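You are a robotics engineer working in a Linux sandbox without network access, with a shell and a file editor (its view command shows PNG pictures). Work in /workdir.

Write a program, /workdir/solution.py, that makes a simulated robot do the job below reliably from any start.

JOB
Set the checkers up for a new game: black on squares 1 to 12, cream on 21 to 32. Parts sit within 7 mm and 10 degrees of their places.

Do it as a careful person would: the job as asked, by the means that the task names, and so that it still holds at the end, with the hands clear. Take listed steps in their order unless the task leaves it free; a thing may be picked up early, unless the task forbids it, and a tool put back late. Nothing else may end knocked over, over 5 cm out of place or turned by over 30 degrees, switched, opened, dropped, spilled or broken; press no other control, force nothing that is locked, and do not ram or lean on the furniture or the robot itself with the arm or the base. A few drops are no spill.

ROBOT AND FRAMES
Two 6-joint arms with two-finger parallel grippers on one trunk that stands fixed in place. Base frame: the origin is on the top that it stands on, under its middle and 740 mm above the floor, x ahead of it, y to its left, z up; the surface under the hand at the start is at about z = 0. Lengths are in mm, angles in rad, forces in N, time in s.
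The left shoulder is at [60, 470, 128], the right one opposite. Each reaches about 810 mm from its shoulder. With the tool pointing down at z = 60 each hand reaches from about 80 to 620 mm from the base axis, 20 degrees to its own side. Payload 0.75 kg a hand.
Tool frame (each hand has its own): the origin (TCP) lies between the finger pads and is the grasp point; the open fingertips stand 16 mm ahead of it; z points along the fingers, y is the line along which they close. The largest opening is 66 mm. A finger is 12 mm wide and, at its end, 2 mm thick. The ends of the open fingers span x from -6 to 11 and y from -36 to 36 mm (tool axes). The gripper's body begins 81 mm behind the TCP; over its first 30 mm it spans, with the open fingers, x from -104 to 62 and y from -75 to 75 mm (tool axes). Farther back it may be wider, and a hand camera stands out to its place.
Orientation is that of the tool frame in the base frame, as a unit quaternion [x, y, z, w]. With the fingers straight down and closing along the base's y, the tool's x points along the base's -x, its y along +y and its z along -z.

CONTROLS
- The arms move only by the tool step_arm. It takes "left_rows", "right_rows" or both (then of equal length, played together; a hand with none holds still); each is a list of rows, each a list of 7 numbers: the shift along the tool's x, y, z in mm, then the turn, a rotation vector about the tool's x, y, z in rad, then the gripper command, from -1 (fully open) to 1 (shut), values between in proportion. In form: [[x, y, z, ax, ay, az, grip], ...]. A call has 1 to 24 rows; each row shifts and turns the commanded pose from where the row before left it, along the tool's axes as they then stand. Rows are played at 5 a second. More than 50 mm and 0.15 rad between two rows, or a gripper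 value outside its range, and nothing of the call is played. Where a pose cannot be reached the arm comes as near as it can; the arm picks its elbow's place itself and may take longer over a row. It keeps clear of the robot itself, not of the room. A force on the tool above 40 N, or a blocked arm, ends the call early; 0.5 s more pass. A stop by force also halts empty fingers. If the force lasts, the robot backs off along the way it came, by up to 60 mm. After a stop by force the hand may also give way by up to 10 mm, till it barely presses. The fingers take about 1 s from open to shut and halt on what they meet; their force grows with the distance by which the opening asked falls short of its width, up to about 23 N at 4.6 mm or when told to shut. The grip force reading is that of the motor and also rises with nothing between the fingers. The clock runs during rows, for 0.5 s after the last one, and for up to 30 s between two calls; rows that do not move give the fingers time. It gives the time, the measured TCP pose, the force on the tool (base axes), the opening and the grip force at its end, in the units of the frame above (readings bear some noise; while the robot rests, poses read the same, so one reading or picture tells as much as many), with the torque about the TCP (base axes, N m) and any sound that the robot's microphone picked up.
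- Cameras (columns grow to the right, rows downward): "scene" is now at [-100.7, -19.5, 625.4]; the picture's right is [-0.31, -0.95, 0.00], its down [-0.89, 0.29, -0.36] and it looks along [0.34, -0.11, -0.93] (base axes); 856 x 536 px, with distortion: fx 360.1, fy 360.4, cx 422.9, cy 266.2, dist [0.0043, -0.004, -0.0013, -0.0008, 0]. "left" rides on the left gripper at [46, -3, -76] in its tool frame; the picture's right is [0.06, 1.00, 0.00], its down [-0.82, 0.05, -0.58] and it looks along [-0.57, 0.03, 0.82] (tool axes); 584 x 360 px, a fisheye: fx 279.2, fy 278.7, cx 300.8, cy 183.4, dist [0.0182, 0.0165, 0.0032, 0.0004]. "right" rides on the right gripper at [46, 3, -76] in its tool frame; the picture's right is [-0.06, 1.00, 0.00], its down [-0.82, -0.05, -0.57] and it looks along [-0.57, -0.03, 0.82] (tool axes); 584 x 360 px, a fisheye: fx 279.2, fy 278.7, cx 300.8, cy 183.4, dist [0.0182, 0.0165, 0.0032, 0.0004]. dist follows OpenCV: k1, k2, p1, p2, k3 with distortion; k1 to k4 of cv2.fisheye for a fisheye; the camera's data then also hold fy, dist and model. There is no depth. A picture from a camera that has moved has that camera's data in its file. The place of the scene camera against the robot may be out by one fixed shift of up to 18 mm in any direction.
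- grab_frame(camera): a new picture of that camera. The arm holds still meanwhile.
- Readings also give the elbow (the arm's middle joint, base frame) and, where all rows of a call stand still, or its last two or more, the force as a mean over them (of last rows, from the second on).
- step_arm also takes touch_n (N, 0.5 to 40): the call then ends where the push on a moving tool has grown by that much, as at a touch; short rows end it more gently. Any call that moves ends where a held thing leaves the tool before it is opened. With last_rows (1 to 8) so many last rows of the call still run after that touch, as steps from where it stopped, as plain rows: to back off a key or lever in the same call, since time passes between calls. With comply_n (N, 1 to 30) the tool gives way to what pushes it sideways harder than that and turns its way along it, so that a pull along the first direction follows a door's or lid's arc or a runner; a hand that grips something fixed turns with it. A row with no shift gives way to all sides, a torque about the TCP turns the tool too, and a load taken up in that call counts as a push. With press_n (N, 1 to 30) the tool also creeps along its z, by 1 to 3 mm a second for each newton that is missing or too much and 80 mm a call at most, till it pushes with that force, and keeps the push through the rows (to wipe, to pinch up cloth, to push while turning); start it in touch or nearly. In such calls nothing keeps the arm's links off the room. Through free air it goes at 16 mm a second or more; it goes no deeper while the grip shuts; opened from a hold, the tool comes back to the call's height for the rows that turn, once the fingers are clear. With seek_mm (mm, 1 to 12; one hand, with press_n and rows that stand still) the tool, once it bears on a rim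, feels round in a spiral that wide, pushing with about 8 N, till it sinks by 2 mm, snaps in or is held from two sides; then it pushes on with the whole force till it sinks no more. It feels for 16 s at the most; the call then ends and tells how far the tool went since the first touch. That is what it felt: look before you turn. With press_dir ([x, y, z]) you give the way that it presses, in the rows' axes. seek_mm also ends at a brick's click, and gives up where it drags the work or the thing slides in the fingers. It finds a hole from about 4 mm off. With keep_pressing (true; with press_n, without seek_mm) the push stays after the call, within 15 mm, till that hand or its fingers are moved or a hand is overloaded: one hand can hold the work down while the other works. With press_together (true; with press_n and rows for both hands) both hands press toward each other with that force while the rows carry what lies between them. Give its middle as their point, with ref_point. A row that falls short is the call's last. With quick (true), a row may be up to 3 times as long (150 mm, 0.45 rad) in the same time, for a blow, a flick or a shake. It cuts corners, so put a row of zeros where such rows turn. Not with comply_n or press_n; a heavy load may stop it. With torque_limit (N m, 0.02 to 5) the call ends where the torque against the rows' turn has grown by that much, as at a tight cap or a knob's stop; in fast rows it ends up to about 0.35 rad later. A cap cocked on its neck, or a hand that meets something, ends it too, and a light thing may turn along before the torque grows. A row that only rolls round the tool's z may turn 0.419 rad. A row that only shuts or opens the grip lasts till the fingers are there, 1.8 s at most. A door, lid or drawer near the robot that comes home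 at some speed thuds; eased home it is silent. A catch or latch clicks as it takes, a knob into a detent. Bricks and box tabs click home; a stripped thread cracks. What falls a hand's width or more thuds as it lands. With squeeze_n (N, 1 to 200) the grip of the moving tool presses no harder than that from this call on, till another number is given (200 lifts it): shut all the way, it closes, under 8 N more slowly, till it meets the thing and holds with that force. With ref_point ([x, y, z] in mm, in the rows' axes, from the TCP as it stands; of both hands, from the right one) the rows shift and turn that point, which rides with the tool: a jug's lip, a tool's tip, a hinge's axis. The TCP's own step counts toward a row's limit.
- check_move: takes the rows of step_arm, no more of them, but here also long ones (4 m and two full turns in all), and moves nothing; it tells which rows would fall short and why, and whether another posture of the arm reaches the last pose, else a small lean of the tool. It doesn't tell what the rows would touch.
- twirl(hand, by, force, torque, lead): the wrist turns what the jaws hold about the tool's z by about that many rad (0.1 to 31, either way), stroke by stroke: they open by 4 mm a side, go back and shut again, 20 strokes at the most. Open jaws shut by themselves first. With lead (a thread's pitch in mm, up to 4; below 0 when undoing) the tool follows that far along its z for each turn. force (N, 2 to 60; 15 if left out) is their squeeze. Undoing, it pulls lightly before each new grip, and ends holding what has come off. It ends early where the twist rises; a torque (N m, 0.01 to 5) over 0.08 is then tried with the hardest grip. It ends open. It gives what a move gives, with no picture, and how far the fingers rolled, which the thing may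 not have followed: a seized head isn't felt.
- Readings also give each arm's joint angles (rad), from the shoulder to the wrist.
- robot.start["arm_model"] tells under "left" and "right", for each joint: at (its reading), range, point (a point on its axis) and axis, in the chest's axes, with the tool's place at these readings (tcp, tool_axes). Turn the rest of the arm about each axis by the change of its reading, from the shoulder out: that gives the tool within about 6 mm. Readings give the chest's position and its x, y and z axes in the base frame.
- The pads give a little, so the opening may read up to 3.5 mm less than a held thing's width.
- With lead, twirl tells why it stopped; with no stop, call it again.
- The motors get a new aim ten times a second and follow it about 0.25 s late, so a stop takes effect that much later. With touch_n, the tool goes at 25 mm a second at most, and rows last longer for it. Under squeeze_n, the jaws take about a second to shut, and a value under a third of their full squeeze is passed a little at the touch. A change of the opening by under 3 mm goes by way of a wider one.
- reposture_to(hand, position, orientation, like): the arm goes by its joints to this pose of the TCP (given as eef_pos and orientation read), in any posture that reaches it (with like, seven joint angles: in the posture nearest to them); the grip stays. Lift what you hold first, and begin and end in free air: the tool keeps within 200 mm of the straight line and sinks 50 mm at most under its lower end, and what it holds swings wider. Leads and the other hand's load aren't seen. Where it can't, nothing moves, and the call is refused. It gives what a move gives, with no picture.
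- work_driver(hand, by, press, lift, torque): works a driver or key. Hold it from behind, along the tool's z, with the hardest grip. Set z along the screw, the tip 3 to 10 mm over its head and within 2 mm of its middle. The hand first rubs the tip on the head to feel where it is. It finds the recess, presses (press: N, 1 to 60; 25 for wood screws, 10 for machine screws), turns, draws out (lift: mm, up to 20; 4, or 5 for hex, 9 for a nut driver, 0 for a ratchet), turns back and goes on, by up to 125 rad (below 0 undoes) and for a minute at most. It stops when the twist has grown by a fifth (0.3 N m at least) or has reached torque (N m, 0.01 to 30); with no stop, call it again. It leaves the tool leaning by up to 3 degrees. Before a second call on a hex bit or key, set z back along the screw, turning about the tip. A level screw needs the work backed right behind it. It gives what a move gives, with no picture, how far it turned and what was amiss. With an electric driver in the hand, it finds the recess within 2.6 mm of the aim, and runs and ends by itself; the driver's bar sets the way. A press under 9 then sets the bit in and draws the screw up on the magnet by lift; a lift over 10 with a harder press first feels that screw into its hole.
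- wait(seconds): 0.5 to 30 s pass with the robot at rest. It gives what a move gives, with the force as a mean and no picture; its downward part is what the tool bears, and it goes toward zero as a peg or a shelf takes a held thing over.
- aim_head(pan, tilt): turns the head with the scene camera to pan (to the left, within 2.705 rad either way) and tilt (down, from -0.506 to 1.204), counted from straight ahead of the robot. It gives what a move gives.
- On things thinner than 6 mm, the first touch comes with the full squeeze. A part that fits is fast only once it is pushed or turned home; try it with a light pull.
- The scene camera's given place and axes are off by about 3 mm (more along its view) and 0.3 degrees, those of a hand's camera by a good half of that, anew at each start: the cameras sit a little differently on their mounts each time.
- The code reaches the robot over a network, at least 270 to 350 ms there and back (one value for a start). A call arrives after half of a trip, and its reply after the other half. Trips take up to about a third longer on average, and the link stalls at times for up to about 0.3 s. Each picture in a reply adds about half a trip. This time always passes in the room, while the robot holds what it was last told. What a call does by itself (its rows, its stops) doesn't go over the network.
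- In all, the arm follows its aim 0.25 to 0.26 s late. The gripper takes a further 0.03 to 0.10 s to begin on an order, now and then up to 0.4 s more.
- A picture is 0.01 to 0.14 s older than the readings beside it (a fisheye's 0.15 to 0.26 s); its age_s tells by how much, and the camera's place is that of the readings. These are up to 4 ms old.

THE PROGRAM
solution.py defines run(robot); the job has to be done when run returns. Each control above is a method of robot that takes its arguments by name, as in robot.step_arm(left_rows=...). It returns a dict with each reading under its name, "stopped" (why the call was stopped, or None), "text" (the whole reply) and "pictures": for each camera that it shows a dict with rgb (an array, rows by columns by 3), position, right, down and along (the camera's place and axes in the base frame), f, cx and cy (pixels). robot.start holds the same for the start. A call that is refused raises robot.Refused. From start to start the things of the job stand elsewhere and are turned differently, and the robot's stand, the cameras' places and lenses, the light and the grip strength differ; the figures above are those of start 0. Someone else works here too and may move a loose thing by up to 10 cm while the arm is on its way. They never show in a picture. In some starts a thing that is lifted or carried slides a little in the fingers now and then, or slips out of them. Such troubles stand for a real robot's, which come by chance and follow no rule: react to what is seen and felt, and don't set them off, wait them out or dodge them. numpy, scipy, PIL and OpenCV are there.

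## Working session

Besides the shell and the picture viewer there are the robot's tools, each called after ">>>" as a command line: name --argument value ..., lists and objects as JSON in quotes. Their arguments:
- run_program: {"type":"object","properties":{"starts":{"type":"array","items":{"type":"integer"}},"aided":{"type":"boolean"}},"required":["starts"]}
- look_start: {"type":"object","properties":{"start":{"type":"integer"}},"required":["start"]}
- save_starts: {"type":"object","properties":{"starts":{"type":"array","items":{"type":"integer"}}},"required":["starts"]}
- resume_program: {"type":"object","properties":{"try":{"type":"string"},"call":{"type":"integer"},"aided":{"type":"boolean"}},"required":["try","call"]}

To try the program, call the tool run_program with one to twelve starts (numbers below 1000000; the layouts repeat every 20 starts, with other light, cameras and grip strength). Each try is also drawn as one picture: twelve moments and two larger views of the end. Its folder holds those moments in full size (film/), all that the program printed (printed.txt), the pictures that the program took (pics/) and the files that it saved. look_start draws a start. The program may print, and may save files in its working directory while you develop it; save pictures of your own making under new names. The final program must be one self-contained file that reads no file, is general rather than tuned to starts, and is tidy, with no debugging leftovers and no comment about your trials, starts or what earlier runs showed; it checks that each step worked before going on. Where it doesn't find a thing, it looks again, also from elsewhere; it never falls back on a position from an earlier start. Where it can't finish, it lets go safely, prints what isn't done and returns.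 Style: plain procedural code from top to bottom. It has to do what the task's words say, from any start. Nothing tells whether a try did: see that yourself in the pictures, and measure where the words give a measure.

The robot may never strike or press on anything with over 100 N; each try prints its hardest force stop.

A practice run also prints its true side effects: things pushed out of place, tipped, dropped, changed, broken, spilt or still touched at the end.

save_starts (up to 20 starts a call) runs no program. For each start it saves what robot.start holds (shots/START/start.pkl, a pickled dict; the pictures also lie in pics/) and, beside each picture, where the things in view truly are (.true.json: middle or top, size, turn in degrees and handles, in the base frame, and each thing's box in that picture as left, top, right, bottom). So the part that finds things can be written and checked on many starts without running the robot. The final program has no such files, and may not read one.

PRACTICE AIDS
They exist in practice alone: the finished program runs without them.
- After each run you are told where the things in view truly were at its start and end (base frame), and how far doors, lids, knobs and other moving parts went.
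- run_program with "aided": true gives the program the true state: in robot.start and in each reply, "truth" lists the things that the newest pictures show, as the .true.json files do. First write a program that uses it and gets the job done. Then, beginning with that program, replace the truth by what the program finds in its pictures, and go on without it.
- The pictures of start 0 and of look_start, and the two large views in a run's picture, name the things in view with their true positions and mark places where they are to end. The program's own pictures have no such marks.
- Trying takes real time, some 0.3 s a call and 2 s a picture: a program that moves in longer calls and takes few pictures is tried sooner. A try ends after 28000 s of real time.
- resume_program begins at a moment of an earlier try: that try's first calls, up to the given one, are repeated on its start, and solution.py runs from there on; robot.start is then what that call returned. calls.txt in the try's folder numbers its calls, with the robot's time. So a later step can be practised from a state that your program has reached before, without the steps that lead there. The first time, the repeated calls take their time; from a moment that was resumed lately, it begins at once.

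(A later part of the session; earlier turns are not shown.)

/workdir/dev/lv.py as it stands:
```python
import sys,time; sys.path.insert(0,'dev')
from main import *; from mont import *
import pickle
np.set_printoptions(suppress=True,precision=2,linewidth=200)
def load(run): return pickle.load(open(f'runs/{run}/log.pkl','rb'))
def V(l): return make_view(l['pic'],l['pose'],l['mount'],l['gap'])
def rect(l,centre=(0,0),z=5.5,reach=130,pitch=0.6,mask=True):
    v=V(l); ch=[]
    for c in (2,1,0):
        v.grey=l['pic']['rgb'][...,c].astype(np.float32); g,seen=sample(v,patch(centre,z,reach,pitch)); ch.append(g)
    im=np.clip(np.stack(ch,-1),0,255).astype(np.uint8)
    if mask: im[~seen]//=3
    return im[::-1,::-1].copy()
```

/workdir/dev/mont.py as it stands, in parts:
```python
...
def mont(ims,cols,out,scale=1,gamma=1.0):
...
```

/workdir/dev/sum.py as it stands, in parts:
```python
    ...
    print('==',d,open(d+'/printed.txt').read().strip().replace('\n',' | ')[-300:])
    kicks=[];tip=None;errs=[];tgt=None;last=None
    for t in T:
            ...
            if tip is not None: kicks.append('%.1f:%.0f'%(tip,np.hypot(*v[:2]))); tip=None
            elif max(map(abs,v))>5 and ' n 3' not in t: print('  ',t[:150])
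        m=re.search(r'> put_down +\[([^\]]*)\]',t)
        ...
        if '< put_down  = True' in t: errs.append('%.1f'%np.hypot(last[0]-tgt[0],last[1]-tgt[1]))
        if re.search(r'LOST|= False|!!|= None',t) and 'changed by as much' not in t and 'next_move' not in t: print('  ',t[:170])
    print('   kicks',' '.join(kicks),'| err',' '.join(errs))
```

```bash
cd /workdir; python dev/sum.py 015
```

```text
== runs/015_start20 The checkers are set up. | calls 354 surveys 3 picks 9 fails 0 cpu 27
   kicks 2.3:1 3.0:0 3.0:5 1.5:3 2.7:1 3.4:5 2.6:1 1.9:4 -16.7:1 | err 1.6 1.1 1.3 0.6 1.3 0.7 0.9 1.5 0.6
== runs/015_start21 The checkers are set up. | calls 393 surveys 4 picks 10 fails 1 cpu 41
     8  measure_mount  = None
   311   < sight_man  = False
   311 < pick_up  = False
   337     look #64  n 55 at [  19.5 -188.6   33.5] tip 33.2 dshift [ 5.4 -2.5 -2.4] twist [ 3.2 -1.8 -3.3]
   kicks 1.7:2 1.8:4 2.5:1 2.7:2 1.8:5 1.7:12 2.1:5 3.2:2 -18.6:5 | err 1.3 3.2 1.3 1.1 0.4 1.2 0.4 1.3 2.0
== runs/015_start22 Not done: squares [12] lack their men. | calls 1733 surveys 33 picks 38 fails 32 cpu 712
   128     look #22  n 177 at [17.  91.6 33.4] tip 32.9 dshift [ 0.1 -5.8  2.7] twist [-2.   3.1  2.1]
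   142   !! stopped: stopped in row 9 (right hand): the held thing left the tool; the commanded pose is now the measured one
   142 < put_down  = False
   275   < descend  = False
   275 < put_down  = False
   279   look #49  n 148 at [-100.4   -5.4  196.6] tip 196.3 dshift [ 3.7 -5.9  1.8] twist [-2.1  3.4  2.3]
   313      as_expected [b(42.7,-42.6,0|0.71,0.22) b(91.8,-38.9,0|0.28,0.18)] [ 42.7 -42.6   0. ] = False
   313   < sight_man  = False
   313 < put_down  = False
   396   look #80  n 206 at [  -3.5 -184.2  144.8] tip 143.8 dshift [-2.4  6.8 -3.1] twist [0.4 4.2 2.4]
   403   !! check right hand would fall short: row 2, 3, 4 (row 2: the arm is stretched; short by 3.0 mm and 0.0 rad; no clear posture reaches the last pose from here; it do
   406   look #83  n 255 at [ -1.3 180.4 153.1] tip 151.3 dshift [ 2.6 -9.3  4.2] twist [-2.2  3.7  2.7]
   410   !! check right hand would fall short: row 5, 6 (row 5: joint 2 at its end (1 is at the shoulder); short by 21.0 mm and 0.0 rad; no clear posture reaches the last po
   411   !! check right hand would fall short: row 5, 6 (row 5: joint 2 at its end (1 is at the shoulder); short by 20.0 mm and 0.017 rad; no clear posture reaches the last 
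   412   !! check right hand would fall short: row 5, 6 (row 5: the arm is stretched; short by 19.0 mm and 0.035 rad; no clear posture reaches the last pose from here; it do
   413   !! check right hand would fall short: row 5, 6 (row 5: the arm is stretched; short by 18.0 mm and 0.052 rad; no clear posture reaches the last pose from here; it do
   414   !! check right hand would fall short: row 7, 8 (row 7: joint 2 at its end (1 is at the shoulder); short by 25.0 mm and 0.105 rad; no clear posture reaches the last 
   415   !! check right hand would fall short: row 5, 6 (row 5: joint 2 at its end (1 is at the shoulder); short by 22.0 mm and 0.017 rad; no clear posture reaches the last 
   415    choose_yaw  [-106.3  328.1  -18. ] = None
   415 < pick_up  = False
   443   look #93  n 206 at [  -3.2 -184.1  143.8] tip 142.8 dshift [-2.2  7.2 -3. ] twist [0.3 4.1 2.4]
   450   !! check right hand would fall short: row 3, 4 (row 3: the arm is stretched; short by 40.0 mm and 0.0 rad; no clear posture reaches the last pose from here; it does
   453   look #96  n 252 at [ -1.4 180.1 151.6] tip 149.7 dshift [ 2.8 -9.5  3.8] twist [-2.3  3.6  2.7]
   457   !! check right hand would fall short: row 5, 6 (row 5: the arm is stretched; short by 19.0 mm and 0.0 rad; no clear posture reaches the last pose from here; it does
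   458   !! check right hand would fall short: row 5, 6 (row 5: joint 2 at its end (1 is at the shoulder); short by 17.0 mm and 0.017 rad; no clear posture reaches the last 
   459   !! check right hand would fall short: row 5, 6 (row 5: the arm is stretched; short by 17.0 mm and 0.035 rad; no clear posture reaches the last pose from here; it do
   460   !! check right hand would fall short: row 5, 6 (row 5: the arm is stretched; short by 15.0 mm and 0.035 rad; no clear posture reaches the last pose from here; it do
   461   !! check right hand would fall short: row 7, 8 (row 7: joint 2 at its end (1 is at the shoulder); short by 23.0 mm and 0.087 rad; no clear posture reaches the last 
   462   !! check right hand would fall short: row 5, 6 (row 5: joint 2 at its end (1 is at the shoulder); short by 20.0 mm and 0.017 rad; no clear posture reaches the last 
   462    choose_yaw  [-105.8  327.8  -18. ] = None
   462 < pick_up  = False
   490   look #106  n 207 at [  -1.7 -185.8  145.2] tip 144.3 dshift [-2.3  7.3 -2.3] twist [0.4 4.2 2.4]
   497   !! check right hand would fall short: row 3, 4 (row 3: the arm is stretched; short by 40.0 mm and 0.0 rad; no clear posture reaches the last pose from here; it does
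   500   look #109  n 251 at [ -1.  182.2 148. ] tip 146.0 dshift [ 2.7 -9.3  3.8] twist [-2.2  3.7  2.7]
   504   !! check right hand would fall short: row 5, 6 (row 5: joint 2 at its end (1 is at the shoulder); short by 17.0 mm and 0.0 rad; no clear posture reaches the last po
   505   !! check right hand would fall short: row 5, 6 (row 5: joint 2 at its end (1 is at the shoulder); short by 15.0 mm and 0.017 rad; no clear posture reaches the last 
   506   !! check right hand would fall short: row 5, 6 (row 5: joint 2 at its end (1 is at the shoulder); short by 13.0 mm and 0.017 rad; no clear posture reaches the last 
   507   !! check right hand would fall short: row 5, 6 (row 5: joint 2 at its end (1 is at the shoulder); short by 12.0 mm and 0.035 rad; no clear posture reaches the last 
   508   !! check right hand would fall short: row 7, 8 (row 7: joint 2 at its end (1 is at the shoulder); short by 21.0 mm and 0.087 rad; no clear posture reaches the last 
   509   !! check right hand would fall short: row 5, 6 (row 5: the arm is stretched; short by 18.0 mm and 0.017 rad; no clear posture reaches the last pose from here; it do
   509    choose_yaw  [-106.   327.5  -18. ] = None
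   509 < pick_up  = False
   537   look #119  n 206 at [  -4.  -185.4  144.4] tip 143.4 dshift [-2.1  6.9 -2.6] twist [0.3 4.2 2.4]
   544   !! check right hand would fall short: row 3, 4 (row 3: the arm is stretched; short by 40.0 mm and 0.0 rad; no clear posture reaches the last pose from here; it does
   547   look #122  n 252 at [ -1.6 181.5 149.4] tip 147.5 dshift [ 2.7 -9.1  3.3] twist [-2.3  3.7  2.7]
   551   !! check right hand would fall short: row 5, 6 (row 5: joint 2 at its end (1 is at the shoulder); short by 20.0 mm and 0.0 rad; no clear posture reaches the last po
   552   !! check right hand would fall short: row 5, 6 (row 5: joint 2 at its end (1 is at the shoulder); short by 18.0 mm and 0.017 rad; no clear posture reaches the last 
   553   !! check right hand would fall short: row 5, 6 (row 5: the arm is stretched; short by 18.0 mm and 0.035 rad; no clear posture reaches the last pose from here; it do
   554   !! check right hand would fall short: row 5, 6 (row 5: joint 2 at its end (1 is at the shoulder); short by 15.0 mm and 0.035 rad; no clear posture reaches the last 
   555   !! check right hand would fall short: row 7, 8 (row 7: the arm is stretched; short by 25.0 mm and 0.105 rad; no clear posture reaches the last pose from here; it do
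   556   !! check right hand would fall short: row 5, 6 (row 5: joint 2 at its end (1 is at the shoulder); short by 21.0 mm and 0.017 rad; no clear posture reaches the last 
   556    choose_yaw  [-106.   328.4  -18. ] = None
   556 < pick_up  = False
   584   look #132  n 206 at [  -5.1 -184.4  145.4] tip 144.4 dshift [-2.4  6.7 -2.8] twist [0.3 4.2 2.4]
   591   !! check right hand would fall short: row 3, 4 (row 3: the arm is stretched; short by 40.0 mm and 0.0 rad; no clear posture reaches the last pose from here; it does
   594   look #135  n 249 at [  1.9 179.1 150. ] tip 148.3 dshift [ 2.5 -8.9  3. ] twist [-2.2  3.6  2.6]
   598   !! check right hand would fall short: row 5, 6 (row 5: joint 2 at its end (1 is at the shoulder); short by 17.0 mm and 0.0 rad; no clear posture reaches the last po
   599   !! check right hand would fall short: row 5, 6 (row 5: the arm is stretched; short by 16.0 mm and 0.017 rad; no clear posture reaches the last pose from here; it do
   600   !! check right hand would fall short: row 5, 6 (row 5: the arm is stretched; short by 15.0 mm and 0.035 rad; no clear posture reaches the last pose from here; it do
   601   !! check right hand would fall short: row 5, 6 (row 5: the arm is stretched; short by 14.0 mm and 0.035 rad; no clear posture reaches the last pose from here; it do
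   602   !! check right hand would fall short: row 7, 8 (row 7: joint 2 at its end (1 is at the shoulder); short by 22.0 mm and 0.087 rad; no clear posture reaches the last 
   603   !! check right hand would fall short: row 5, 6 (row 5: joint 2 at its end (1 is at the shoulder); short by 18.0 mm and 0.017 rad; no clear posture reaches the last 
   603    choose_yaw  [-106.4  327.8  -18. ] = None
   603 < pick_up  = False
   631   look #145  n 208 at [  -3.9 -184.8  145.1] tip 144.1 dshift [-2.3  6.8 -2.5] twist [0.4 4.2 2.4]
   638   !! check right hand would fall short: row 3, 4 (row 3: the arm is stretched; short by 41.0 mm and 0.0 rad; no clear posture reaches the last pose from here; it does
   641   look #148  n 250 at [ -1.3 179.3 149.1] tip 147.2 dshift [ 2.5 -9.   3.5] twist [-2.2  3.6  2.6]
   645   !! check right hand would fall short: row 5, 6 (row 5: the arm is stretched; short by 18.0 mm and 0.0 rad; no clear posture reaches the last pose from here; it does
   646   !! check right hand would fall short: row 5, 6 (row 5: joint 2 at its end (1 is at the shoulder); short by 17.0 mm and 0.017 rad; no clear posture reaches the last 
   647   !! check right hand would fall short: row 5, 6 (row 5: the arm is stretched; short by 15.0 mm and 0.035 rad; no clear posture reaches the last pose from here; it do
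   648   !! check right hand would fall short: row 5, 6 (row 5: joint 2 at its end (1 is at the shoulder); short by 13.0 mm and 0.035 rad; no clear posture reaches the last 
   649   !! check right hand would fall short: row 7, 8 (row 7: the arm is stretched; short by 23.0 mm and 0.087 rad; no clear posture reaches the last pose from here; it do
   650   !! check right hand would fall short: row 5, 6 (row 5: the arm is stretched; short by 19.0 mm and 0.017 rad; no clear posture reaches the last pose from here; it do
   650    choose_yaw  [-106.   328.2  -18. ] = None
   650 < pick_up  = False
   678   look #158  n 209 at [  -2.3 -185.   145.1] tip 144.0 dshift [-1.7  7.1 -3. ] twist [0.4 4.2 2.5]
   685   !! check right hand would fall short: row 3, 4 (row 3: the arm is stretched; short by 38.0 mm and 0.0 rad; no clear posture reaches the last pose from here; it does
   688   look #161  n 254 at [ -2.2 182.3 149.9] tip 148.1 dshift [ 2.3 -9.4  4. ] twist [-2.2  3.7  2.7]
   692   !! check right hand would fall short: row 5, 6 (row 5: the arm is stretched; short by 19.0 mm and 0.0 rad; no clear posture reaches the last pose from here; it does
   693   !! check right hand would fall short: row 5, 6 (row 5: joint 2 at its end (1 is at the shoulder); short by 17.0 mm and 0.017 rad; no clear posture reaches the last 
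   694   !! check right hand would fall short: row 5, 6 (row 5: the arm is stretched; short by 16.0 mm and 0.035 rad; no clear posture reaches the last pose from here; it do
   695   !! check right hand would fall short: row 5, 6 (row 5: the arm is stretched; short by 15.0 mm and 0.035 rad; no clear posture reaches the last pose from here; it do
   696   !! check right hand would fall short: row 7, 8 (row 7: joint 2 at its end (1 is at the shoulder); short by 23.0 mm and 0.087 rad; no clear posture reaches the last 
   697   !! check right hand would fall short: row 5, 6 (row 5: joint 2 at its end (1 is at the shoulder); short by 20.0 mm and 0.017 rad; no clear posture reaches the last 
   697    choose_yaw  [-106.1  327.6  -18. ] = None
   697 < pick_up  = False
   725   look #171  n 208 at [  -2.7 -186.   143.9] tip 142.8 dshift [-2.2  7.  -2.9] twist [0.3 4.2 2.4]
   732   !! check right hand would fall short: row 3, 4 (row 3: the arm is stretched; short by 41.0 mm and 0.0 rad; no clear posture reaches the last pose from here; it does
   735   look #174  n 252 at [  0.4 178.4 148.8] tip 146.9 dshift [ 2.6 -9.2  3.5] twist [-2.3  3.6  2.6]
   739   !! check right hand would fall short: row 5, 6 (row 5: joint 2 at its end (1 is at the shoulder); short by 18.0 mm and 0.0 rad; no clear posture reaches the last po
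   740   !! check right hand would fall short: row 5, 6 (row 5: the arm is stretched; short by 16.0 mm and 0.017 rad; no clear posture reaches the last pose from here; it do
   741   !! check right hand would fall short: row 5, 6 (row 5: the arm is stretched; short by 15.0 mm and 0.035 rad; no clear posture reaches the last pose from here; it do
   742   !! check right hand would fall short: row 5, 6 (row 5: the arm is stretched; short by 13.0 mm and 0.035 rad; no clear posture reaches the last pose from here; it do
   743   !! check right hand would fall short: row 7, 8 (row 7: the arm is stretched; short by 22.0 mm and 0.087 rad; no clear posture reaches the last pose from here; it do
   744   !! check right hand would fall short: row 5, 6 (row 5: the arm is stretched; short by 19.0 mm and 0.017 rad; no clear posture reaches the last pose from here; it do
   744    choose_yaw  [-106.   327.8  -18. ] = None
   744 < pick_up  = False
   772   look #184  n 207 at [  -0.5 -184.7  143.9] tip 142.9 dshift [-1.8  7.4 -2.3] twist [0.4 4.2 2.4]
   779   !! check right hand would fall short: row 3, 4 (row 3: the arm is stretched; short by 40.0 mm and 0.0 rad; no clear posture reaches the last pose from here; it does
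   782   look #187  n 252 at [ -1.2 181.8 149.8] tip 148.0 dshift [ 2.8 -9.5  3.3] twist [-2.3  3.7  2.7]
   786   !! check right hand would fall short: row 5, 6 (row 5: joint 2 at its end (1 is at the shoulder); short by 16.0 mm and 0.0 rad; no clear posture reaches the last po
   787   !! check right hand would fall short: row 5, 6 (row 5: the arm is stretched; short by 15.0 mm and 0.017 rad; no clear posture reaches the last pose from here; it do
   788   !! check right hand would fall short: row 5, 6 (row 5: joint 2 at its end (1 is at the shoulder); short by 13.0 mm and 0.017 rad; no clear posture reaches the last 
   789   !! check right hand would fall short: row 5, 6 (row 5: the arm is stretched; short by 12.0 mm and 0.035 rad; no clear posture reaches the last pose from here; it do
   790   !! check right hand would fall short: row 7, 8 (row 7: joint 2 at its end (1 is at the shoulder); short by 21.0 mm and 0.087 rad; no clear posture reaches the last 
   791   !! check right hand would fall short: row 5, 6 (row 5: the arm is stretched; short by 18.0 mm and 0.017 rad; no clear posture reaches the last pose from here; it do
   791    choose_yaw  [-106.   327.3  -18. ] = None
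   791 < pick_up  = False
   819   look #197  n 205 at [  -1.6 -185.4  140.9] tip 139.7 dshift [-1.9  7.1 -3.3] twist [0.4 4.2 2.4]
   826   !! check right hand would fall short: row 3, 4 (row 3: the arm is stretched; short by 39.0 mm and 0.0 rad; no clear posture reaches the last pose from here; it does
< truncated lines 121-236 >
..., 8 (row 7: joint 2 at its end (1 is at the shoulder); short by 23.0 mm and 0.087 rad; no clear posture reaches the last
   1308   !! check right hand would fall short: row 5, 6 (row 5: the arm is stretched; short by 19.0 mm and 0.017 rad; no clear posture reaches the last pose from here; it d
   1308    choose_yaw  [-105.8  327.8  -18. ] = None
   1308 < pick_up  = False
   1336   look #340  n 204 at [  -0.5 -186.2  141.2] tip 140.0 dshift [-2.   7.3 -3. ] twist [0.4 4.2 2.4]
   1343   !! check right hand would fall short: row 3, 4 (row 3: the arm is stretched; short by 40.0 mm and 0.0 rad; no clear posture reaches the last pose from here; it doe
   1346   look #343  n 250 at [  0.3 180.2 150.9] tip 149.0 dshift [ 2.1 -9.3  3.4] twist [-2.3  3.7  2.7]
   1350   !! check right hand would fall short: row 5, 6 (row 5: joint 2 at its end (1 is at the shoulder); short by 18.0 mm and 0.0 rad; no clear posture reaches the last p
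   1351   !! check right hand would fall short: row 5, 6 (row 5: the arm is stretched; short by 17.0 mm and 0.017 rad; no clear posture reaches the last pose from here; it d
   1352   !! check right hand would fall short: row 5, 6 (row 5: joint 2 at its end (1 is at the shoulder); short by 13.0 mm and 0.017 rad; no clear posture reaches the last
   1353   !! check right hand would fall short: row 5, 6 (row 5: the arm is stretched; short by 13.0 mm and 0.035 rad; no clear posture reaches the last pose from here; it d
   1354   !! check right hand would fall short: row 7, 8 (row 7: joint 2 at its end (1 is at the shoulder); short by 22.0 mm and 0.087 rad; no clear posture reaches the last
   1355   !! check right hand would fall short: row 5, 6 (row 5: the arm is stretched; short by 19.0 mm and 0.017 rad; no clear posture reaches the last pose from here; it d
   1355    choose_yaw  [-105.7  327.8  -18. ] = None
   1355 < pick_up  = False
   1383   look #353  n 208 at [  -1.4 -183.9  142.7] tip 141.4 dshift [-2.1  6.8 -2.8] twist [0.4 4.2 2.5]
   1390   !! check right hand would fall short: row 3, 4 (row 3: the arm is stretched; short by 42.0 mm and 0.0 rad; no clear posture reaches the last pose from here; it doe
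   1393   look #356  n 253 at [ -0.2 181.3 152.4] tip 150.6 dshift [ 2.1 -9.3  3.9] twist [-2.3  3.6  2.7]
   1397   !! check right hand would fall short: row 5, 6 (row 5: joint 2 at its end (1 is at the shoulder); short by 18.0 mm and 0.0 rad; no clear posture reaches the last p
   1398   !! check right hand would fall short: row 5, 6 (row 5: joint 2 at its end (1 is at the shoulder); short by 17.0 mm and 0.017 rad; no clear posture reaches the last
   1399   !! check right hand would fall short: row 5, 6 (row 5: the arm is stretched; short by 16.0 mm and 0.035 rad; no clear posture reaches the last pose from here; it d
   1400   !! check right hand would fall short: row 5, 6 (row 5: the arm is stretched; short by 13.0 mm and 0.035 rad; no clear posture reaches the last pose from here; it d
   1401   !! check right hand would fall short: row 7, 8 (row 7: the arm is stretched; short by 23.0 mm and 0.087 rad; no clear posture reaches the last pose from here; it d
   1402   !! check right hand would fall short: row 5, 6 (row 5: joint 2 at its end (1 is at the shoulder); short by 19.0 mm and 0.017 rad; no clear posture reaches the last
   1402    choose_yaw  [-105.9  327.3  -18. ] = None
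   1402 < pick_up  = False
   1430   look #366  n 204 at [  -2.5 -183.6  139.7] tip 138.5 dshift [-1.7  6.9 -3.4] twist [0.4 4.2 2.5]
   1437   !! check right hand would fall short: row 3, 4 (row 3: the arm is stretched; short by 41.0 mm and 0.0 rad; no clear posture reaches the last pose from here; it doe
   1440   look #369  n 253 at [ -0.1 181.2 151.8] tip 150.0 dshift [ 2.1 -8.9  3.7] twist [-2.3  3.6  2.7]
   1444   !! check right hand would fall short: row 5, 6 (row 5: joint 2 at its end (1 is at the shoulder); short by 21.0 mm and 0.0 rad; no clear posture reaches the last p
   1445   !! check right hand would fall short: row 5, 6 (row 5: joint 2 at its end (1 is at the shoulder); short by 19.0 mm and 0.017 rad; no clear posture reaches the last
   1446   !! check right hand would fall short: row 5, 6 (row 5: joint 2 at its end (1 is at the shoulder); short by 18.0 mm and 0.035 rad; no clear posture reaches the last
   1447   !! check right hand would fall short: row 5, 6 (row 5: joint 2 at its end (1 is at the shoulder); short by 17.0 mm and 0.052 rad; no clear posture reaches the last
   1448   !! check right hand would fall short: row 7, 8 (row 7: joint 2 at its end (1 is at the shoulder); short by 23.0 mm and 0.087 rad; no clear posture reaches the last
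   1449   !! check right hand would fall short: row 5, 6 (row 5: the arm is stretched; short by 21.0 mm and 0.017 rad; no clear posture reaches the last pose from here; it d
   1449    choose_yaw  [-106.5  327.7  -18. ] = None
   1449 < pick_up  = False
   1477   look #379  n 205 at [  -1.3 -182.1  142.9] tip 141.8 dshift [-2.1  7.6 -2.7] twist [0.4 4.2 2.4]
   1484   !! check right hand would fall short: row 3, 4 (row 3: the arm is stretched; short by 42.0 mm and 0.0 rad; no clear posture reaches the last pose from here; it doe
   1487   look #382  n 250 at [  0.3 179.5 149.4] tip 147.5 dshift [ 2.4 -8.9  3.7] twist [-2.3  3.6  2.7]
   1491   !! check right hand would fall short: row 5, 6 (row 5: joint 2 at its end (1 is at the shoulder); short by 20.0 mm and 0.0 rad; no clear posture reaches the last p
   1492   !! check right hand would fall short: row 5, 6 (row 5: the arm is stretched; short by 19.0 mm and 0.017 rad; no clear posture reaches the last pose from here; it d
   1493   !! check right hand would fall short: row 5, 6 (row 5: the arm is stretched; short by 18.0 mm and 0.035 rad; no clear posture reaches the last pose from here; it d
   1494   !! check right hand would fall short: row 5, 6 (row 5: the arm is stretched; short by 16.0 mm and 0.052 rad; no clear posture reaches the last pose from here; it d
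   1495   !! check right hand would fall short: row 7, 8 (row 7: joint 2 at its end (1 is at the shoulder); short by 23.0 mm and 0.087 rad; no clear posture reaches the last
   1496   !! check right hand would fall short: row 5, 6 (row 5: joint 2 at its end (1 is at the shoulder); short by 21.0 mm and 0.017 rad; no clear posture reaches the last
   1496    choose_yaw  [-105.6  328.3  -18. ] = None
   1496 < pick_up  = False
   1524   look #392  n 205 at [  -1.2 -185.1  142. ] tip 140.8 dshift [-1.8  7.1 -2.6] twist [0.4 4.2 2.4]
   1531   !! check right hand would fall short: row 3, 4 (row 3: the arm is stretched; short by 42.0 mm and 0.0 rad; no clear posture reaches the last pose from here; it doe
   1534   look #395  n 246 at [  1.6 179.4 147.7] tip 146.0 dshift [ 3.  -9.   3.8] twist [-2.2  3.7  2.6]
   1538   !! check right hand would fall short: row 5, 6 (row 5: joint 2 at its end (1 is at the shoulder); short by 20.0 mm and 0.0 rad; no clear posture reaches the last p
   1539   !! check right hand would fall short: row 5, 6 (row 5: joint 2 at its end (1 is at the shoulder); short by 18.0 mm and 0.017 rad; no clear posture reaches the last
   1540   !! check right hand would fall short: row 5, 6 (row 5: joint 2 at its end (1 is at the shoulder); short by 17.0 mm and 0.035 rad; no clear posture reaches the last
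   1541   !! check right hand would fall short: row 5, 6 (row 5: the arm is stretched; short by 16.0 mm and 0.052 rad; no clear posture reaches the last pose from here; it d
   1542   !! check right hand would fall short: row 7, 8 (row 7: the arm is stretched; short by 25.0 mm and 0.105 rad; no clear posture reaches the last pose from here; it d
   1543   !! check right hand would fall short: row 5, 6 (row 5: joint 2 at its end (1 is at the shoulder); short by 21.0 mm and 0.017 rad; no clear posture reaches the last
   1543    choose_yaw  [-106.1  327.3  -18. ] = None
   1543 < pick_up  = False
   1571   look #405  n 205 at [  -6.5 -186.6  139.7] tip 138.5 dshift [-2.7  6.9 -2.5] twist [0.4 4.2 2.4]
   1578   !! check right hand would fall short: row 3, 4 (row 3: the arm is stretched; short by 42.0 mm and 0.0 rad; no clear posture reaches the last pose from here; it doe
   1581   look #408  n 252 at [ -0.7 182.2 151.3] tip 149.5 dshift [ 2.8 -9.4  3.3] twist [-2.3  3.7  2.7]
   1585   !! check right hand would fall short: row 5, 6 (row 5: the arm is stretched; short by 19.0 mm and 0.0 rad; no clear posture reaches the last pose from here; it doe
   1586   !! check right hand would fall short: row 5, 6 (row 5: the arm is stretched; short by 18.0 mm and 0.017 rad; no clear posture reaches the last pose from here; it d
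   1587   !! check right hand would fall short: row 5, 6 (row 5: the arm is stretched; short by 15.0 mm and 0.035 rad; no clear posture reaches the last pose from here; it d
   1588   !! check right hand would fall short: row 5, 6 (row 5: the arm is stretched; short by 16.0 mm and 0.052 rad; no clear posture reaches the last pose from here; it d
   1589   !! check right hand would fall short: row 7, 8 (row 7: the arm is stretched; short by 23.0 mm and 0.087 rad; no clear posture reaches the last pose from here; it d
   1590   !! check right hand would fall short: row 5, 6 (row 5: joint 2 at its end (1 is at the shoulder); short by 20.0 mm and 0.017 rad; no clear posture reaches the last
   1590    choose_yaw  [-106.3  327.2  -18. ] = None
   1590 < pick_up  = False
   1618   look #418  n 205 at [  -2.3 -184.3  141.9] tip 140.8 dshift [-1.9  7.  -3.3] twist [0.4 4.2 2.4]
   1625   !! check right hand would fall short: row 3, 4 (row 3: the arm is stretched; short by 42.0 mm and 0.0 rad; no clear posture reaches the last pose from here; it doe
   1628   look #421  n 250 at [  2.  182.7 149.7] tip 147.8 dshift [ 1.9 -9.6  3.7] twist [-2.3  3.5  2.7]
   1632   !! check right hand would fall short: row 5, 6 (row 5: joint 2 at its end (1 is at the shoulder); short by 21.0 mm and 0.0 rad; no clear posture reaches the last p
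   1633   !! check right hand would fall short: row 5, 6 (row 5: joint 2 at its end (1 is at the shoulder); short by 19.0 mm and 0.017 rad; no clear posture reaches the last
   1634   !! check right hand would fall short: row 5, 6 (row 5: joint 2 at its end (1 is at the shoulder); short by 18.0 mm and 0.035 rad; no clear posture reaches the last
   1635   !! check right hand would fall short: row 5, 6 (row 5: joint 2 at its end (1 is at the shoulder); short by 16.0 mm and 0.052 rad; no clear posture reaches the last
   1636   !! check right hand would fall short: row 7, 8 (row 7: joint 2 at its end (1 is at the shoulder); short by 25.0 mm and 0.105 rad; no clear posture reaches the last
   1637   !! check right hand would fall short: row 5, 6 (row 5: the arm is stretched; short by 21.0 mm and 0.017 rad; no clear posture reaches the last pose from here; it d
   1637    choose_yaw  [-105.9  327.9  -18. ] = None
   1637 < pick_up  = False
   1665   look #431  n 209 at [  -2.  -186.6  144. ] tip 142.7 dshift [-1.3  7.1 -2.3] twist [0.3 4.2 2.5]
   1672   !! check right hand would fall short: row 3, 4 (row 3: the arm is stretched; short by 42.0 mm and 0.0 rad; no clear posture reaches the last pose from here; it doe
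   1675   look #434  n 249 at [  0.  181.8 150.1] tip 148.4 dshift [ 2.1 -9.3  2.9] twist [-2.3  3.6  2.7]
   1679   !! check right hand would fall short: row 5, 6 (row 5: joint 2 at its end (1 is at the shoulder); short by 21.0 mm and 0.0 rad; no clear posture reaches the last p
   1680   !! check right hand would fall short: row 5, 6 (row 5: joint 2 at its end (1 is at the shoulder); short by 20.0 mm and 0.017 rad; no clear posture reaches the last
   1681   !! check right hand would fall short: row 5, 6 (row 5: joint 2 at its end (1 is at the shoulder); short by 18.0 mm and 0.035 rad; no clear posture reaches the last
   1682   !! check right hand would fall short: row 5, 6 (row 5: joint 2 at its end (1 is at the shoulder); short by 18.0 mm and 0.052 rad; no clear posture reaches the last
   1683   !! check right hand would fall short: row 7, 8 (row 7: the arm is stretched; short by 26.0 mm and 0.105 rad; no clear posture reaches the last pose from here; it d
   1684   !! check right hand would fall short: row 5, 6 (row 5: joint 2 at its end (1 is at the shoulder); short by 22.0 mm and 0.017 rad; no clear posture reaches the last
   1684    choose_yaw  [-106.1  327.5  -18. ] = None
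   1684 < pick_up  = False
   1712   look #444  n 206 at [  -5.1 -183.8  142.4] tip 141.2 dshift [-2.   7.3 -2.9] twist [0.4 4.2 2.4]
   1719   !! check right hand would fall short: row 3, 4 (row 3: the arm is stretched; short by 42.0 mm and 0.0 rad; no clear posture reaches the last pose from here; it doe
   1722   look #447  n 248 at [  3.1 182.6 151.1] tip 149.3 dshift [ 2.3 -9.4  3.7] twist [-2.3  3.7  2.7]
   1726   !! check right hand would fall short: row 5, 6 (row 5: joint 2 at its end (1 is at the shoulder); short by 21.0 mm and 0.0 rad; no clear posture reaches the last p
   1727   !! check right hand would fall short: row 5, 6 (row 5: joint 2 at its end (1 is at the shoulder); short by 19.0 mm and 0.017 rad; no clear posture reaches the last
   1728   !! check right hand would fall short: row 5, 6 (row 5: joint 2 at its end (1 is at the shoulder); short by 18.0 mm and 0.035 rad; no clear posture reaches the last
   1729   !! check right hand would fall short: row 5, 6 (row 5: joint 2 at its end (1 is at the shoulder); short by 17.0 mm and 0.052 rad; no clear posture reaches the last
   1730   !! check right hand would fall short: row 7, 8 (row 7: the arm is stretched; short by 26.0 mm and 0.105 rad; no clear posture reaches the last pose from here; it d
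   1731   !! check right hand would fall short: row 5, 6 (row 5: the arm is stretched; short by 21.0 mm and 0.017 rad; no clear posture reaches the last pose from here; it d
   1731    choose_yaw  [-105.8  327.6  -18. ] = None
   1731 < pick_up  = False
   kicks 1.3:2 2.0:3 2.5:6 2.1:5 3.1:2 2.2:2 1.3:3 2.7:4 -14.2:3 | err 0.8 1.9 0.8 0.9 1.7 0.4 2.1
== runs/015_start24 The checkers are set up. | calls 359 surveys 3 picks 9 fails 0 cpu 30
     8  measure_mount  = None
    11  measure_mount  = None
   kicks 1.9:3 2.6:3 3.1:14 1.8:3 2.5:7 2.6:9 2.2:3 2.7:2 -17.7:4 | err 0.9 1.1 0.2 0.6 1.3 3.3 0.4 0.4 0.9
== runs/015_start26 The checkers are set up. | calls 357 surveys 3 picks 9 fails 0 cpu 37
   kicks 2.1:3 2.6:5 2.4:7 1.1:6 2.2:5 0.8:2 2.0:5 2.2:6 -17.8:0 | err 1.1 0.2 0.4 0.6 1.9 0.6 1.3 1.5 0.1
== runs/015_start29 The checkers are set up. | calls 356 surveys 3 picks 9 fails 0 cpu 41
   299     look #54  n 64 at [  77.2 -170.    31.9] tip 31.4 dshift [-4.8 -7.8  1.1] twist [-1.8 -1.1  0.1]
   kicks 2.1:0 2.3:3 1.8:5 2.9:2 1.1:1 2.5:11 2.4:1 2.4:2 -16.2:7 | err 0.3 1.0 1.3 0.8 0.3 0.8 0.5 1.2 1.6
```

```bash
cd /workdir && sed -i 's/    kicks=\[\];tip=None/    N=[0]\n    def show(t):\n        N[0]+=1\n        if N[0]<=14: print("  ",t[:130])\n    kicks=[];tip=None/; s/print(.  .,t\[:150\])/show(t)/; s/print(.  .,t\[:170\])/show(t)/' dev/sum.py && sed -i "s/and 'next_move' not in t:/and 'next_move' not in t and 'check right' not in t and 'measure_mount' not in t:/; s/max(map(abs,v))>5/max(map(abs,v))>10/" dev/sum.py && awk '$1>=136 && $1<=170' runs/015_start22/trace.txt | grep -v "drive.*gap 6\|look" | cut -c1-1100; awk '$1>=255 && $1<=340' runs/015_start22/trace.txt | grep -v "drive.*gap 6\|look.* n [12].. .*tip 8" | cut -c1-200 | head -70
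```

```text
136     drive [ 0.   0.  -1.1] -> at [14.9 99.9  3.1] tip 2.8 lag [2.6 0.5 1.5] tilt [ 0.8 -0.4] gap 37.8 
136   < descend  = True
137   drive [0.4 0.6 3. ] -> at [ 14.8 100.1   2.8] tip 2.5 lag [ 2.1  0.1 -1.8] tilt [ 0.8 -0.2] gap 37.8 
138   drive [0. 0. 0.] -> at [ 14.5 100.1   2.2] tip 2.1 lag [ 1.8  0.1 -2.4] tilt [ 0.7 -0.1] gap 19.6 
139   drive [ 2.1  3.5 20.1] -> at [ 14.8 101.4  12.7] tip 12.4 lag [ -0.   -2.1 -12. ] tilt [1.1 0.8] gap 19.6 
140   drive [0.  0.  7.3] -> at [14.2 99.7 17.3] tip 17.0 lag [ -0.6  -3.8 -14.7] tilt [1.  0.7] gap 19.6 
140 < pick_up  = True
140 > put_down  [41.6 69.4  0. ]
141    choose_yaw  [41.6 69.4  0. ] = 0.00
142   !! stopped: stopped in row 9 (right hand): the held thing left the tool; the commanded pose is now the measured one
142   drive [ 46.7 -34.2   0. ] -> at [42.4 79.8 28.8] tip 28.7 lag [0. 0. 0.] tilt [-2.4 -2.7] gap 0.0 STOPPED
142 < put_down  = False
142 > survey  False
143   drive [0.  0.  3.2] -> at [40.7 79.2 29. ] tip 28.9 lag [-1.8 -0.6 -3. ] tilt [-2.6 -3. ] gap 0.0 
165 < survey  = [c(-95.8,44.7,0|0.82,1.31) c(-97.5,-66.3,0|0.80,1.24) c(-70.5,-93.7,0|0.80,1.22) c(-96.3,-10.9,0|0.80,1.28) c(-96.2,100.1,0|0.79,1.08) c(42.7,-38.6,0|0.78,1.36) c(-41.3,-10.9,0|0.78,1.25) c(-40.9,42.3,0|0.78,1.35) c(-70.1,16.9,0|0.78,1.29) c(-39.9,99.8,0|0.78,1.11) c(-11.4,72.3,0|0.76,1.38) b(-41.1,-66.9,0|0.70,0.29) b(40.5,-96.0,0|0.69,0.24) b(44.0,14.0,0|0.64,0.33) b(68.7,43.9,0|0.63,0.30) b(96.7,-94.2,0|0.61,0.26) b(12.9,-13.7,0|0.59,0.29) b(97.1,16.9,0|0.54,0.26) b(69.0,-11.5,0|0.52,0.31) b(69.3,100.0,0|0.49,0.29) b(96.7,-39.4,0|0.47,0.26) b(96.8,71.5,0|0.44,0.26) c(150.6,-146.8,-18|0.48,0.96)]
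165  next_move  = [c(-11.4,72.3,0|0.76,1.38) [-69.4  69.4   0. ]]
165 > pick_up  c(-11.4,72.3,0|0.76,1.38)
166    choose_yaw  [-11.4  72.3   0. ] = 0.00
167   drive [ 62.6 130.  -53.8] -> at [-11.6  71.9  35. ] tip 34.9 lag [-0.2 -0.4  3. ] tilt [0.5 0.2] gap 38.0 
167   > sight_man  c(-11.4,72.3,0|0.76,1.38)
168      men_round view [-11.4  72.3   0. ] = [c(-40.8,42.3,0|0.82,1.25) c(-11.5,72.5,0|0.81,1.32) c(-40.0,100.0,0|0.80,1.31)]
168      as_expected [c(-40.8,42.3,0|0.82,1.25) c(-11.5,72.5,0|0.81,1.32) c(-40.0,100.0,0|0.80,1.31)] [-11.5  72.5   0. ] = True
168   < sight_man  = True
168   > descend  [-11.5  72.5   0. ] 8.50 0.00
169     drive [  1.2  -0.6 -18.7] -> at [-10.7  77.   20.4] tip 20.0 lag [0.4 4.3 6.5] tilt [0.5 0.9] gap 38.0 
170     drive [-0.8 -4.5 -8.1] -> at [-12.7  71.3  10.4] tip 10.1 lag [-0.8  3.1  4.6] tilt [0.5 0.7] gap 38.0 
255    choose_yaw  [-41.1 -66.9   0. ] = 0.00
256   drive [ 24.3 -27.    0.8] -> at [-43.5 -68.5  33.8] tip 33.6 lag [-2.4 -1.6  1.8] tilt [0.1 0.4] gap 38.6 
256   > sight_man  b(-41.1,-66.9,0|0.70,0.29)
257     look #46  n 186 at [-44.2 -66.8  34.5] tip 34.2 dshift [-0.8  1.5  0.6] twist [-1.3  3.6  2. ]
257      men_round view [-41.1 -66.9   0. ] = [c(-70.3,-93.7,0|0.81,1.31) c(-68.9,-42.0,0|0.78,1.25) b(-41.5,-67.3,0|0.71,0.26)]
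257      as_expected [c(-70.3,-93.7,0|0.81,1.31) c(-68.9,-42.0,0|0.78,1.25) b(-41.5,-67.3,0|0.71,0.26)] [-41.5 -67.3   0. ] = True
257   < sight_man  = True
257   > descend  [-41.5 -67.3   0. ] 8.50 0.00
258     drive [  2.7  -0.5 -18. ] -> at [-38.3 -62.3  20.7] tip 20.3 lag [0.9 3.7 6.2] tilt [0.5 1.1] gap 38.6 
259     drive [-3.2 -5.1 -8.3] -> at [-42.2 -66.8  12.1] tip 11.7 lag [0.2 4.2 5.8] tilt [0.5 1.1] gap 38.6 
260     drive [ 0.7 -0.6 -2.3] -> at [-42.  -66.8   9.5] tip 9.1 lag [-0.4  4.8  5.5] tilt [0.5 1.1] gap 38.6 
261     drive [ 0.5 -0.6 -0.6] -> at [-41.5 -67.3   8.6] tip 8.2 lag [-0.4  4.8  5.2] tilt [0.5 1.1] gap 38.6 
261   < descend  = True
261   > sight_man  b(-41.5,-67.3,0|0.70,0.29)
262     look #47  n 161 at [-41.4 -67.2   8.2] tip 7.8 dshift [ 0.1  0.  -0.2] twist [-1.4  3.6  1.9]
262      men_round view [-41.5 -67.3   0. ] = [c(-70.0,-93.7,0|0.81,1.18) c(-68.8,-42.1,0|0.76,1.21) b(-41.5,-67.3,0|0.67,0.18)]
262      as_expected [c(-70.0,-93.7,0|0.81,1.18) c(-68.8,-42.1,0|0.76,1.21) b(-41.5,-67.3,0|0.67,0.18)] [-41.5 -67.3   0. ] = True
262   < sight_man  = True
262   > descend  [-41.5 -67.3   0. ] 2.80 0.00
263     drive [-0.1 -0.2 -3.5] -> at [-40.6 -66.9   5.3] tip 4.9 lag [0.4 5.4 5.6] tilt [0.6 1. ] gap 38.6 
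264     drive [ 0.   0.  -1.5] -> at [-40.5 -66.9   4. ] tip 3.6 lag [0.5 5.4 5.8] tilt [0.6 1. ] gap 38.6 
265     drive [ 0.   0.  -0.8] -> at [-40.7 -67.    3.1] tip 2.7 lag [0.3 5.3 5.7] tilt [0.6 1. ] gap 38.6 
265   < descend  = True
266   drive [0.7 0.8 3. ] -> at [-40.  -67.5   3. ] tip 2.6 lag [0.3 3.9 2.6] tilt [0.8 0.9] gap 38.6 
267   drive [0. 0. 0.] -> at [-40.4 -67.3   2.9] tip 2.7 lag [-0.1  4.1  2.5] tilt [0.7 0.9] gap 19.5 
268   drive [ 4.2  5.  20.2] -> at [-37.1 -63.3  19.9] tip 19.0 lag [-1.   3.  -0.7] tilt [2.6 3.3] gap 19.5 
269   drive [ 0.   0.  11.4] -> at [-37.9 -67.   29.4] tip 28.6 lag [-1.8 -0.7 -2.6] tilt [2.4 2.8] gap 19.5 
269 < pick_up  = True
269 > put_down  [ 41.6 -41.6   0. ]
270    choose_yaw  [ 41.6 -41.6   0. ] = 0.00
271   drive [97.8 24.6  0. ] -> at [ 58.6 -39.5  35.3] tip 35.2 lag [-3.   2.1  3.3] tilt [0.2 0.5] gap 19.5 
272   look #48  n 103 at [ 56.2 -36.8  35.4] tip 35.2 dshift [-2.6  2.5  0.1] twist [-1.   3.7  1.9]
272    men_round view [ 41.6 -41.6   0. ] = [b(43.2,8.6,0|0.25,0.11)]
272    as_expected [b(43.2,8.6,0|0.25,0.11)] [ 41.6 -41.6   0. ] = True
272    held_offset  view = [ 1.5 -0.4 -0. ]
273   drive [-15.9  -2.1  -0.1] -> at [ 42.1 -38.4  31.2] tip 31.0 lag [-1.   2.8 -0.8] tilt [-0.6  0.3] gap 19.5 
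273   > descend  [ 43.1 -41.3   0. ] 8.50 0.00
274     drive [  1.   -2.8 -15.8] -> at [ 43.8 -39.4  22.5] tip 22.3 lag [-0.3  4.7  6.3] tilt [0.5 0.9] gap 19.5 
275     drive [-0.7 -1.9 -9.7] -> at [ 43.8 -40.   13.8] tip 13.6 lag [0.4 6.  7.2] tilt [0.6 0.9] gap 19.5 
275   < descend  = False
275 < put_down  = False
275 > survey  False
276   drive [ 0.   0.  25.4] -> at [ 38.5 -46.1  25.6] tip 25.4 lag [-4.9 -0.1 -6.4] tilt [-0.8 -0.5] gap 19.5 
278   drive [-143.3   46.1  168. ] -> at [-104.1    0.6  194.3] tip 194.2 lag [-4.1  0.8 -5.7] tilt [-0.  -0.7] gap 19.5 
279   look #49  n 148 at [-100.4   -5.4  196.6] tip 196.3 dshift [ 3.7 -5.9  1.8] twist [-2.1  3.4  2.3]
281   drive [  21.3   60.9 -116.8] -> at [-75.5  58.5  90.5] tip 90.3 lag [-0.4  3.7  5.5] tilt [0.6 0.3] gap 19.5 
282   look #50  n 151 at [-75.8  59.7  90.4] tip 90.3 dshift [-0.6  0.9  0.3] twist [-2.3  3.1  2. ]
284   drive [70.6 -0.9 -0.3] -> at [-5.3 55.9 86.6] tip 86.6 lag [-0.1  0.9  1.6] tilt [0.3 0. ] gap 19.5 
287   drive [70.8 -1.5  0.2] -> at [62.3 55.7 85.9] tip 85.9 lag [-2.6  0.5  0.9] tilt [0. 0.] gap 19.5 
290   drive [   1.9 -111.4    0.7] -> at [ 62.6 -50.8  82.3] tip 82.3 lag [-2.5  4.1 -2.7] tilt [-0.5 -0.1] gap 19.5 
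293   drive [-69.1  -2.1   1. ] -> at [ -6.2 -53.2  82.7] tip 82.7 lag [-1.3  1.8 -2.3] tilt [-0.2  0. ] gap 19.5 
296   drive [-72.2   1.6   0.3] -> at [-75.8 -53.8  83.9] tip 83.8 lag [-0.9  1.4 -1.1] tilt [ 0.2 -0.2] gap 19.5 
297 < survey  = [c(-95.8,44.7,0|0.82,1.29) c(-40.6,42.2,0|0.80,1.37) c(-70.5,-93.6,0|0.80,1.26) c(-39.8,100.2,0|0.80,1.13) c(-41.2,-10.9,0|0.80,1.26) c(-97.6,-66.2,0|0.79,1.20) c(-96.2,99.8,0|0.79,1.0
297  next_move  = [b(-41.5,-67.3,0|0.70,0.29) [ 41.6 -41.6   0. ]]
297 > put_down  [ 41.6 -41.6   0. ]
298    choose_yaw  [ 41.6 -41.6   0. ] = 0.00
299   drive [135.8  15.4 -53.9] -> at [ 60.1 -45.3  34.4] tip 34.4 lag [-1.6 -3.8  2.4] tilt [0.1 0.1] gap 19.5 
300   look #56  n 101 at [ 57.6 -41.2  33.5] tip 33.4 dshift [-2.6  3.9 -0.7] twist [-0.9  3.8  1.9]
300    men_round view [ 41.6 -41.6   0. ] = [b(43.2,8.6,0|0.24,0.11)]
300    as_expected [b(43.2,8.6,0|0.24,0.11)] [ 41.6 -41.6   0. ] = True
300    held_offset  view = [ 1.4 -0.5 -0. ]
301   drive [-16.   -3.5   0.7] -> at [ 43.8 -40.2  30.6] tip 30.5 lag [ 0.8  1.  -1.4] tilt [-0.2 -0.1] gap 19.5 
301   > descend  [ 43.  -41.2   0. ] 8.50 0.00
302     drive [ -0.8  -1.  -15.4] -> at [ 43.4 -39.   22.4] tip 22.3 lag [1.2 3.2 5.9] tilt [0.5 0.7] gap 19.5 
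303     drive [-0.4 -2.2 -9.6] -> at [ 42.3 -39.9  12.7] tip 12.6 lag [0.5 4.5 5.8] tilt [0.5 0.7] gap 19.5 
304     drive [ 0.7 -1.3 -2.8] -> at [ 42.2 -40.1   9.8] tip 9.7 lag [-0.4  5.5  5.7] tilt [0.5 0.7] gap 19.5 
305     drive [ 0.8 -1.1 -1.2] -> at [ 43.2 -41.3   8. ] tip 7.9 lag [-0.2  5.4  5.1] tilt [0.4 0.6] gap 19.5 
305   < descend  = True
306   look #57  n 97 at [ 43.7 -41.5   7.5] tip 7.4 dshift [ 0.5 -0.5 -0.2] twist [-1.1  3.7  1.7]
306    held_offset  view = [ 1.3 -0.1 -0. ]
```

View /workdir/runs/015_start22/film.png

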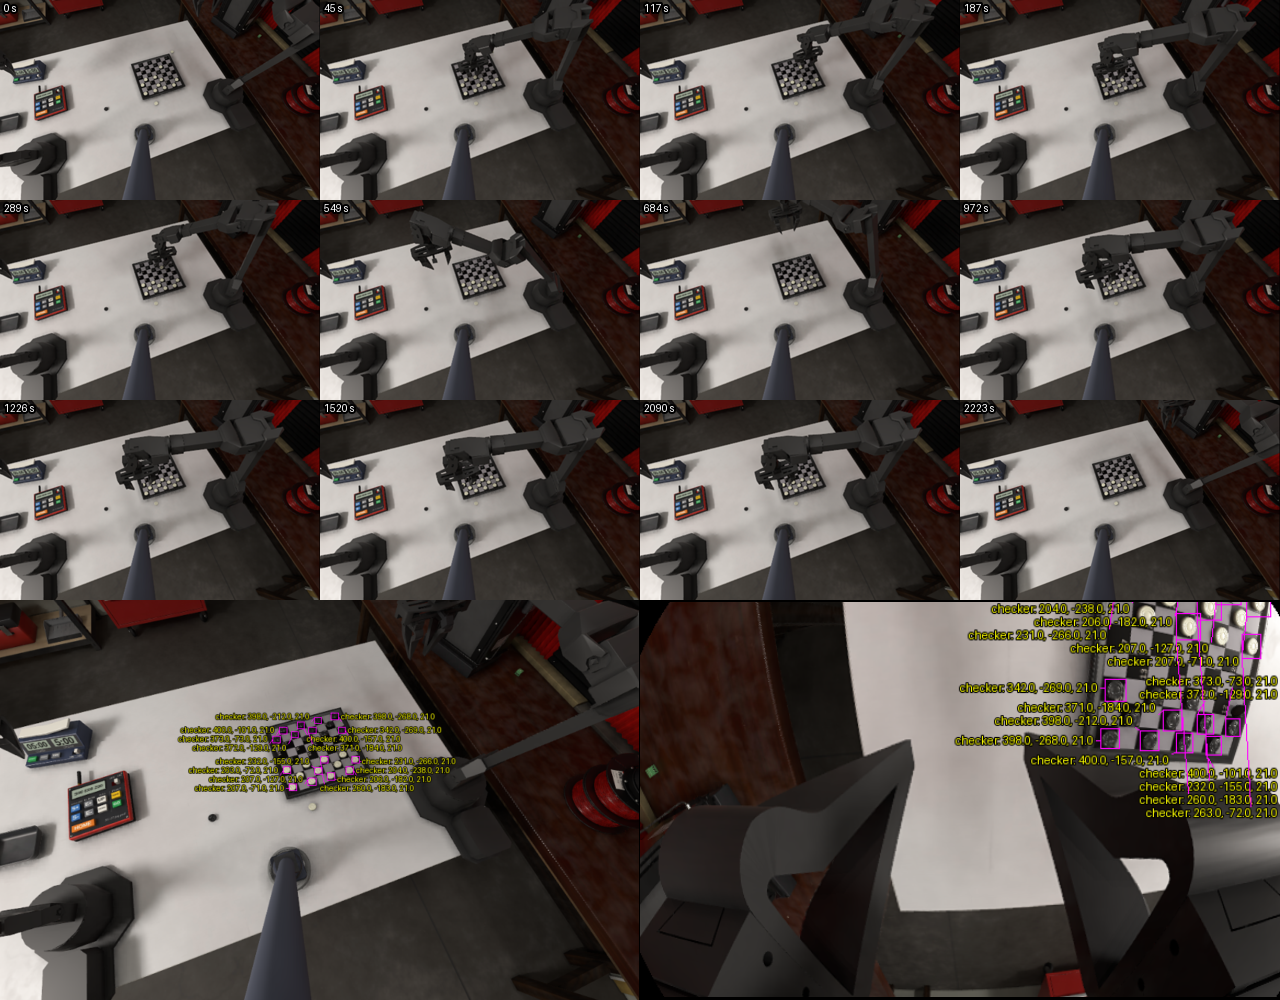

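```bash
cd /workdir && cat > dev/t15.py <<'EOF'
exec(open('dev/lv.py').read())
L=load('015_start22')
idx=[i for i,l in enumerate(L) if 128<=l['call']<=166]
print([(i,L[i]['call']) for i in idx])
ims=[L[i]['pic']['rgb'][...,::-1] for i in idx[1:7]]
mont(ims,2,'pics/m.png',1.4,0.7)
EOF
python dev/t15.py; grep -n "sound\|heard\|thud" runs/015_start22/trace.txt | head
```

```text
[(22, 128), (23, 133), (24, 147), (25, 150), (26, 153), (27, 156), (28, 159), (29, 162), (30, 165)]
```

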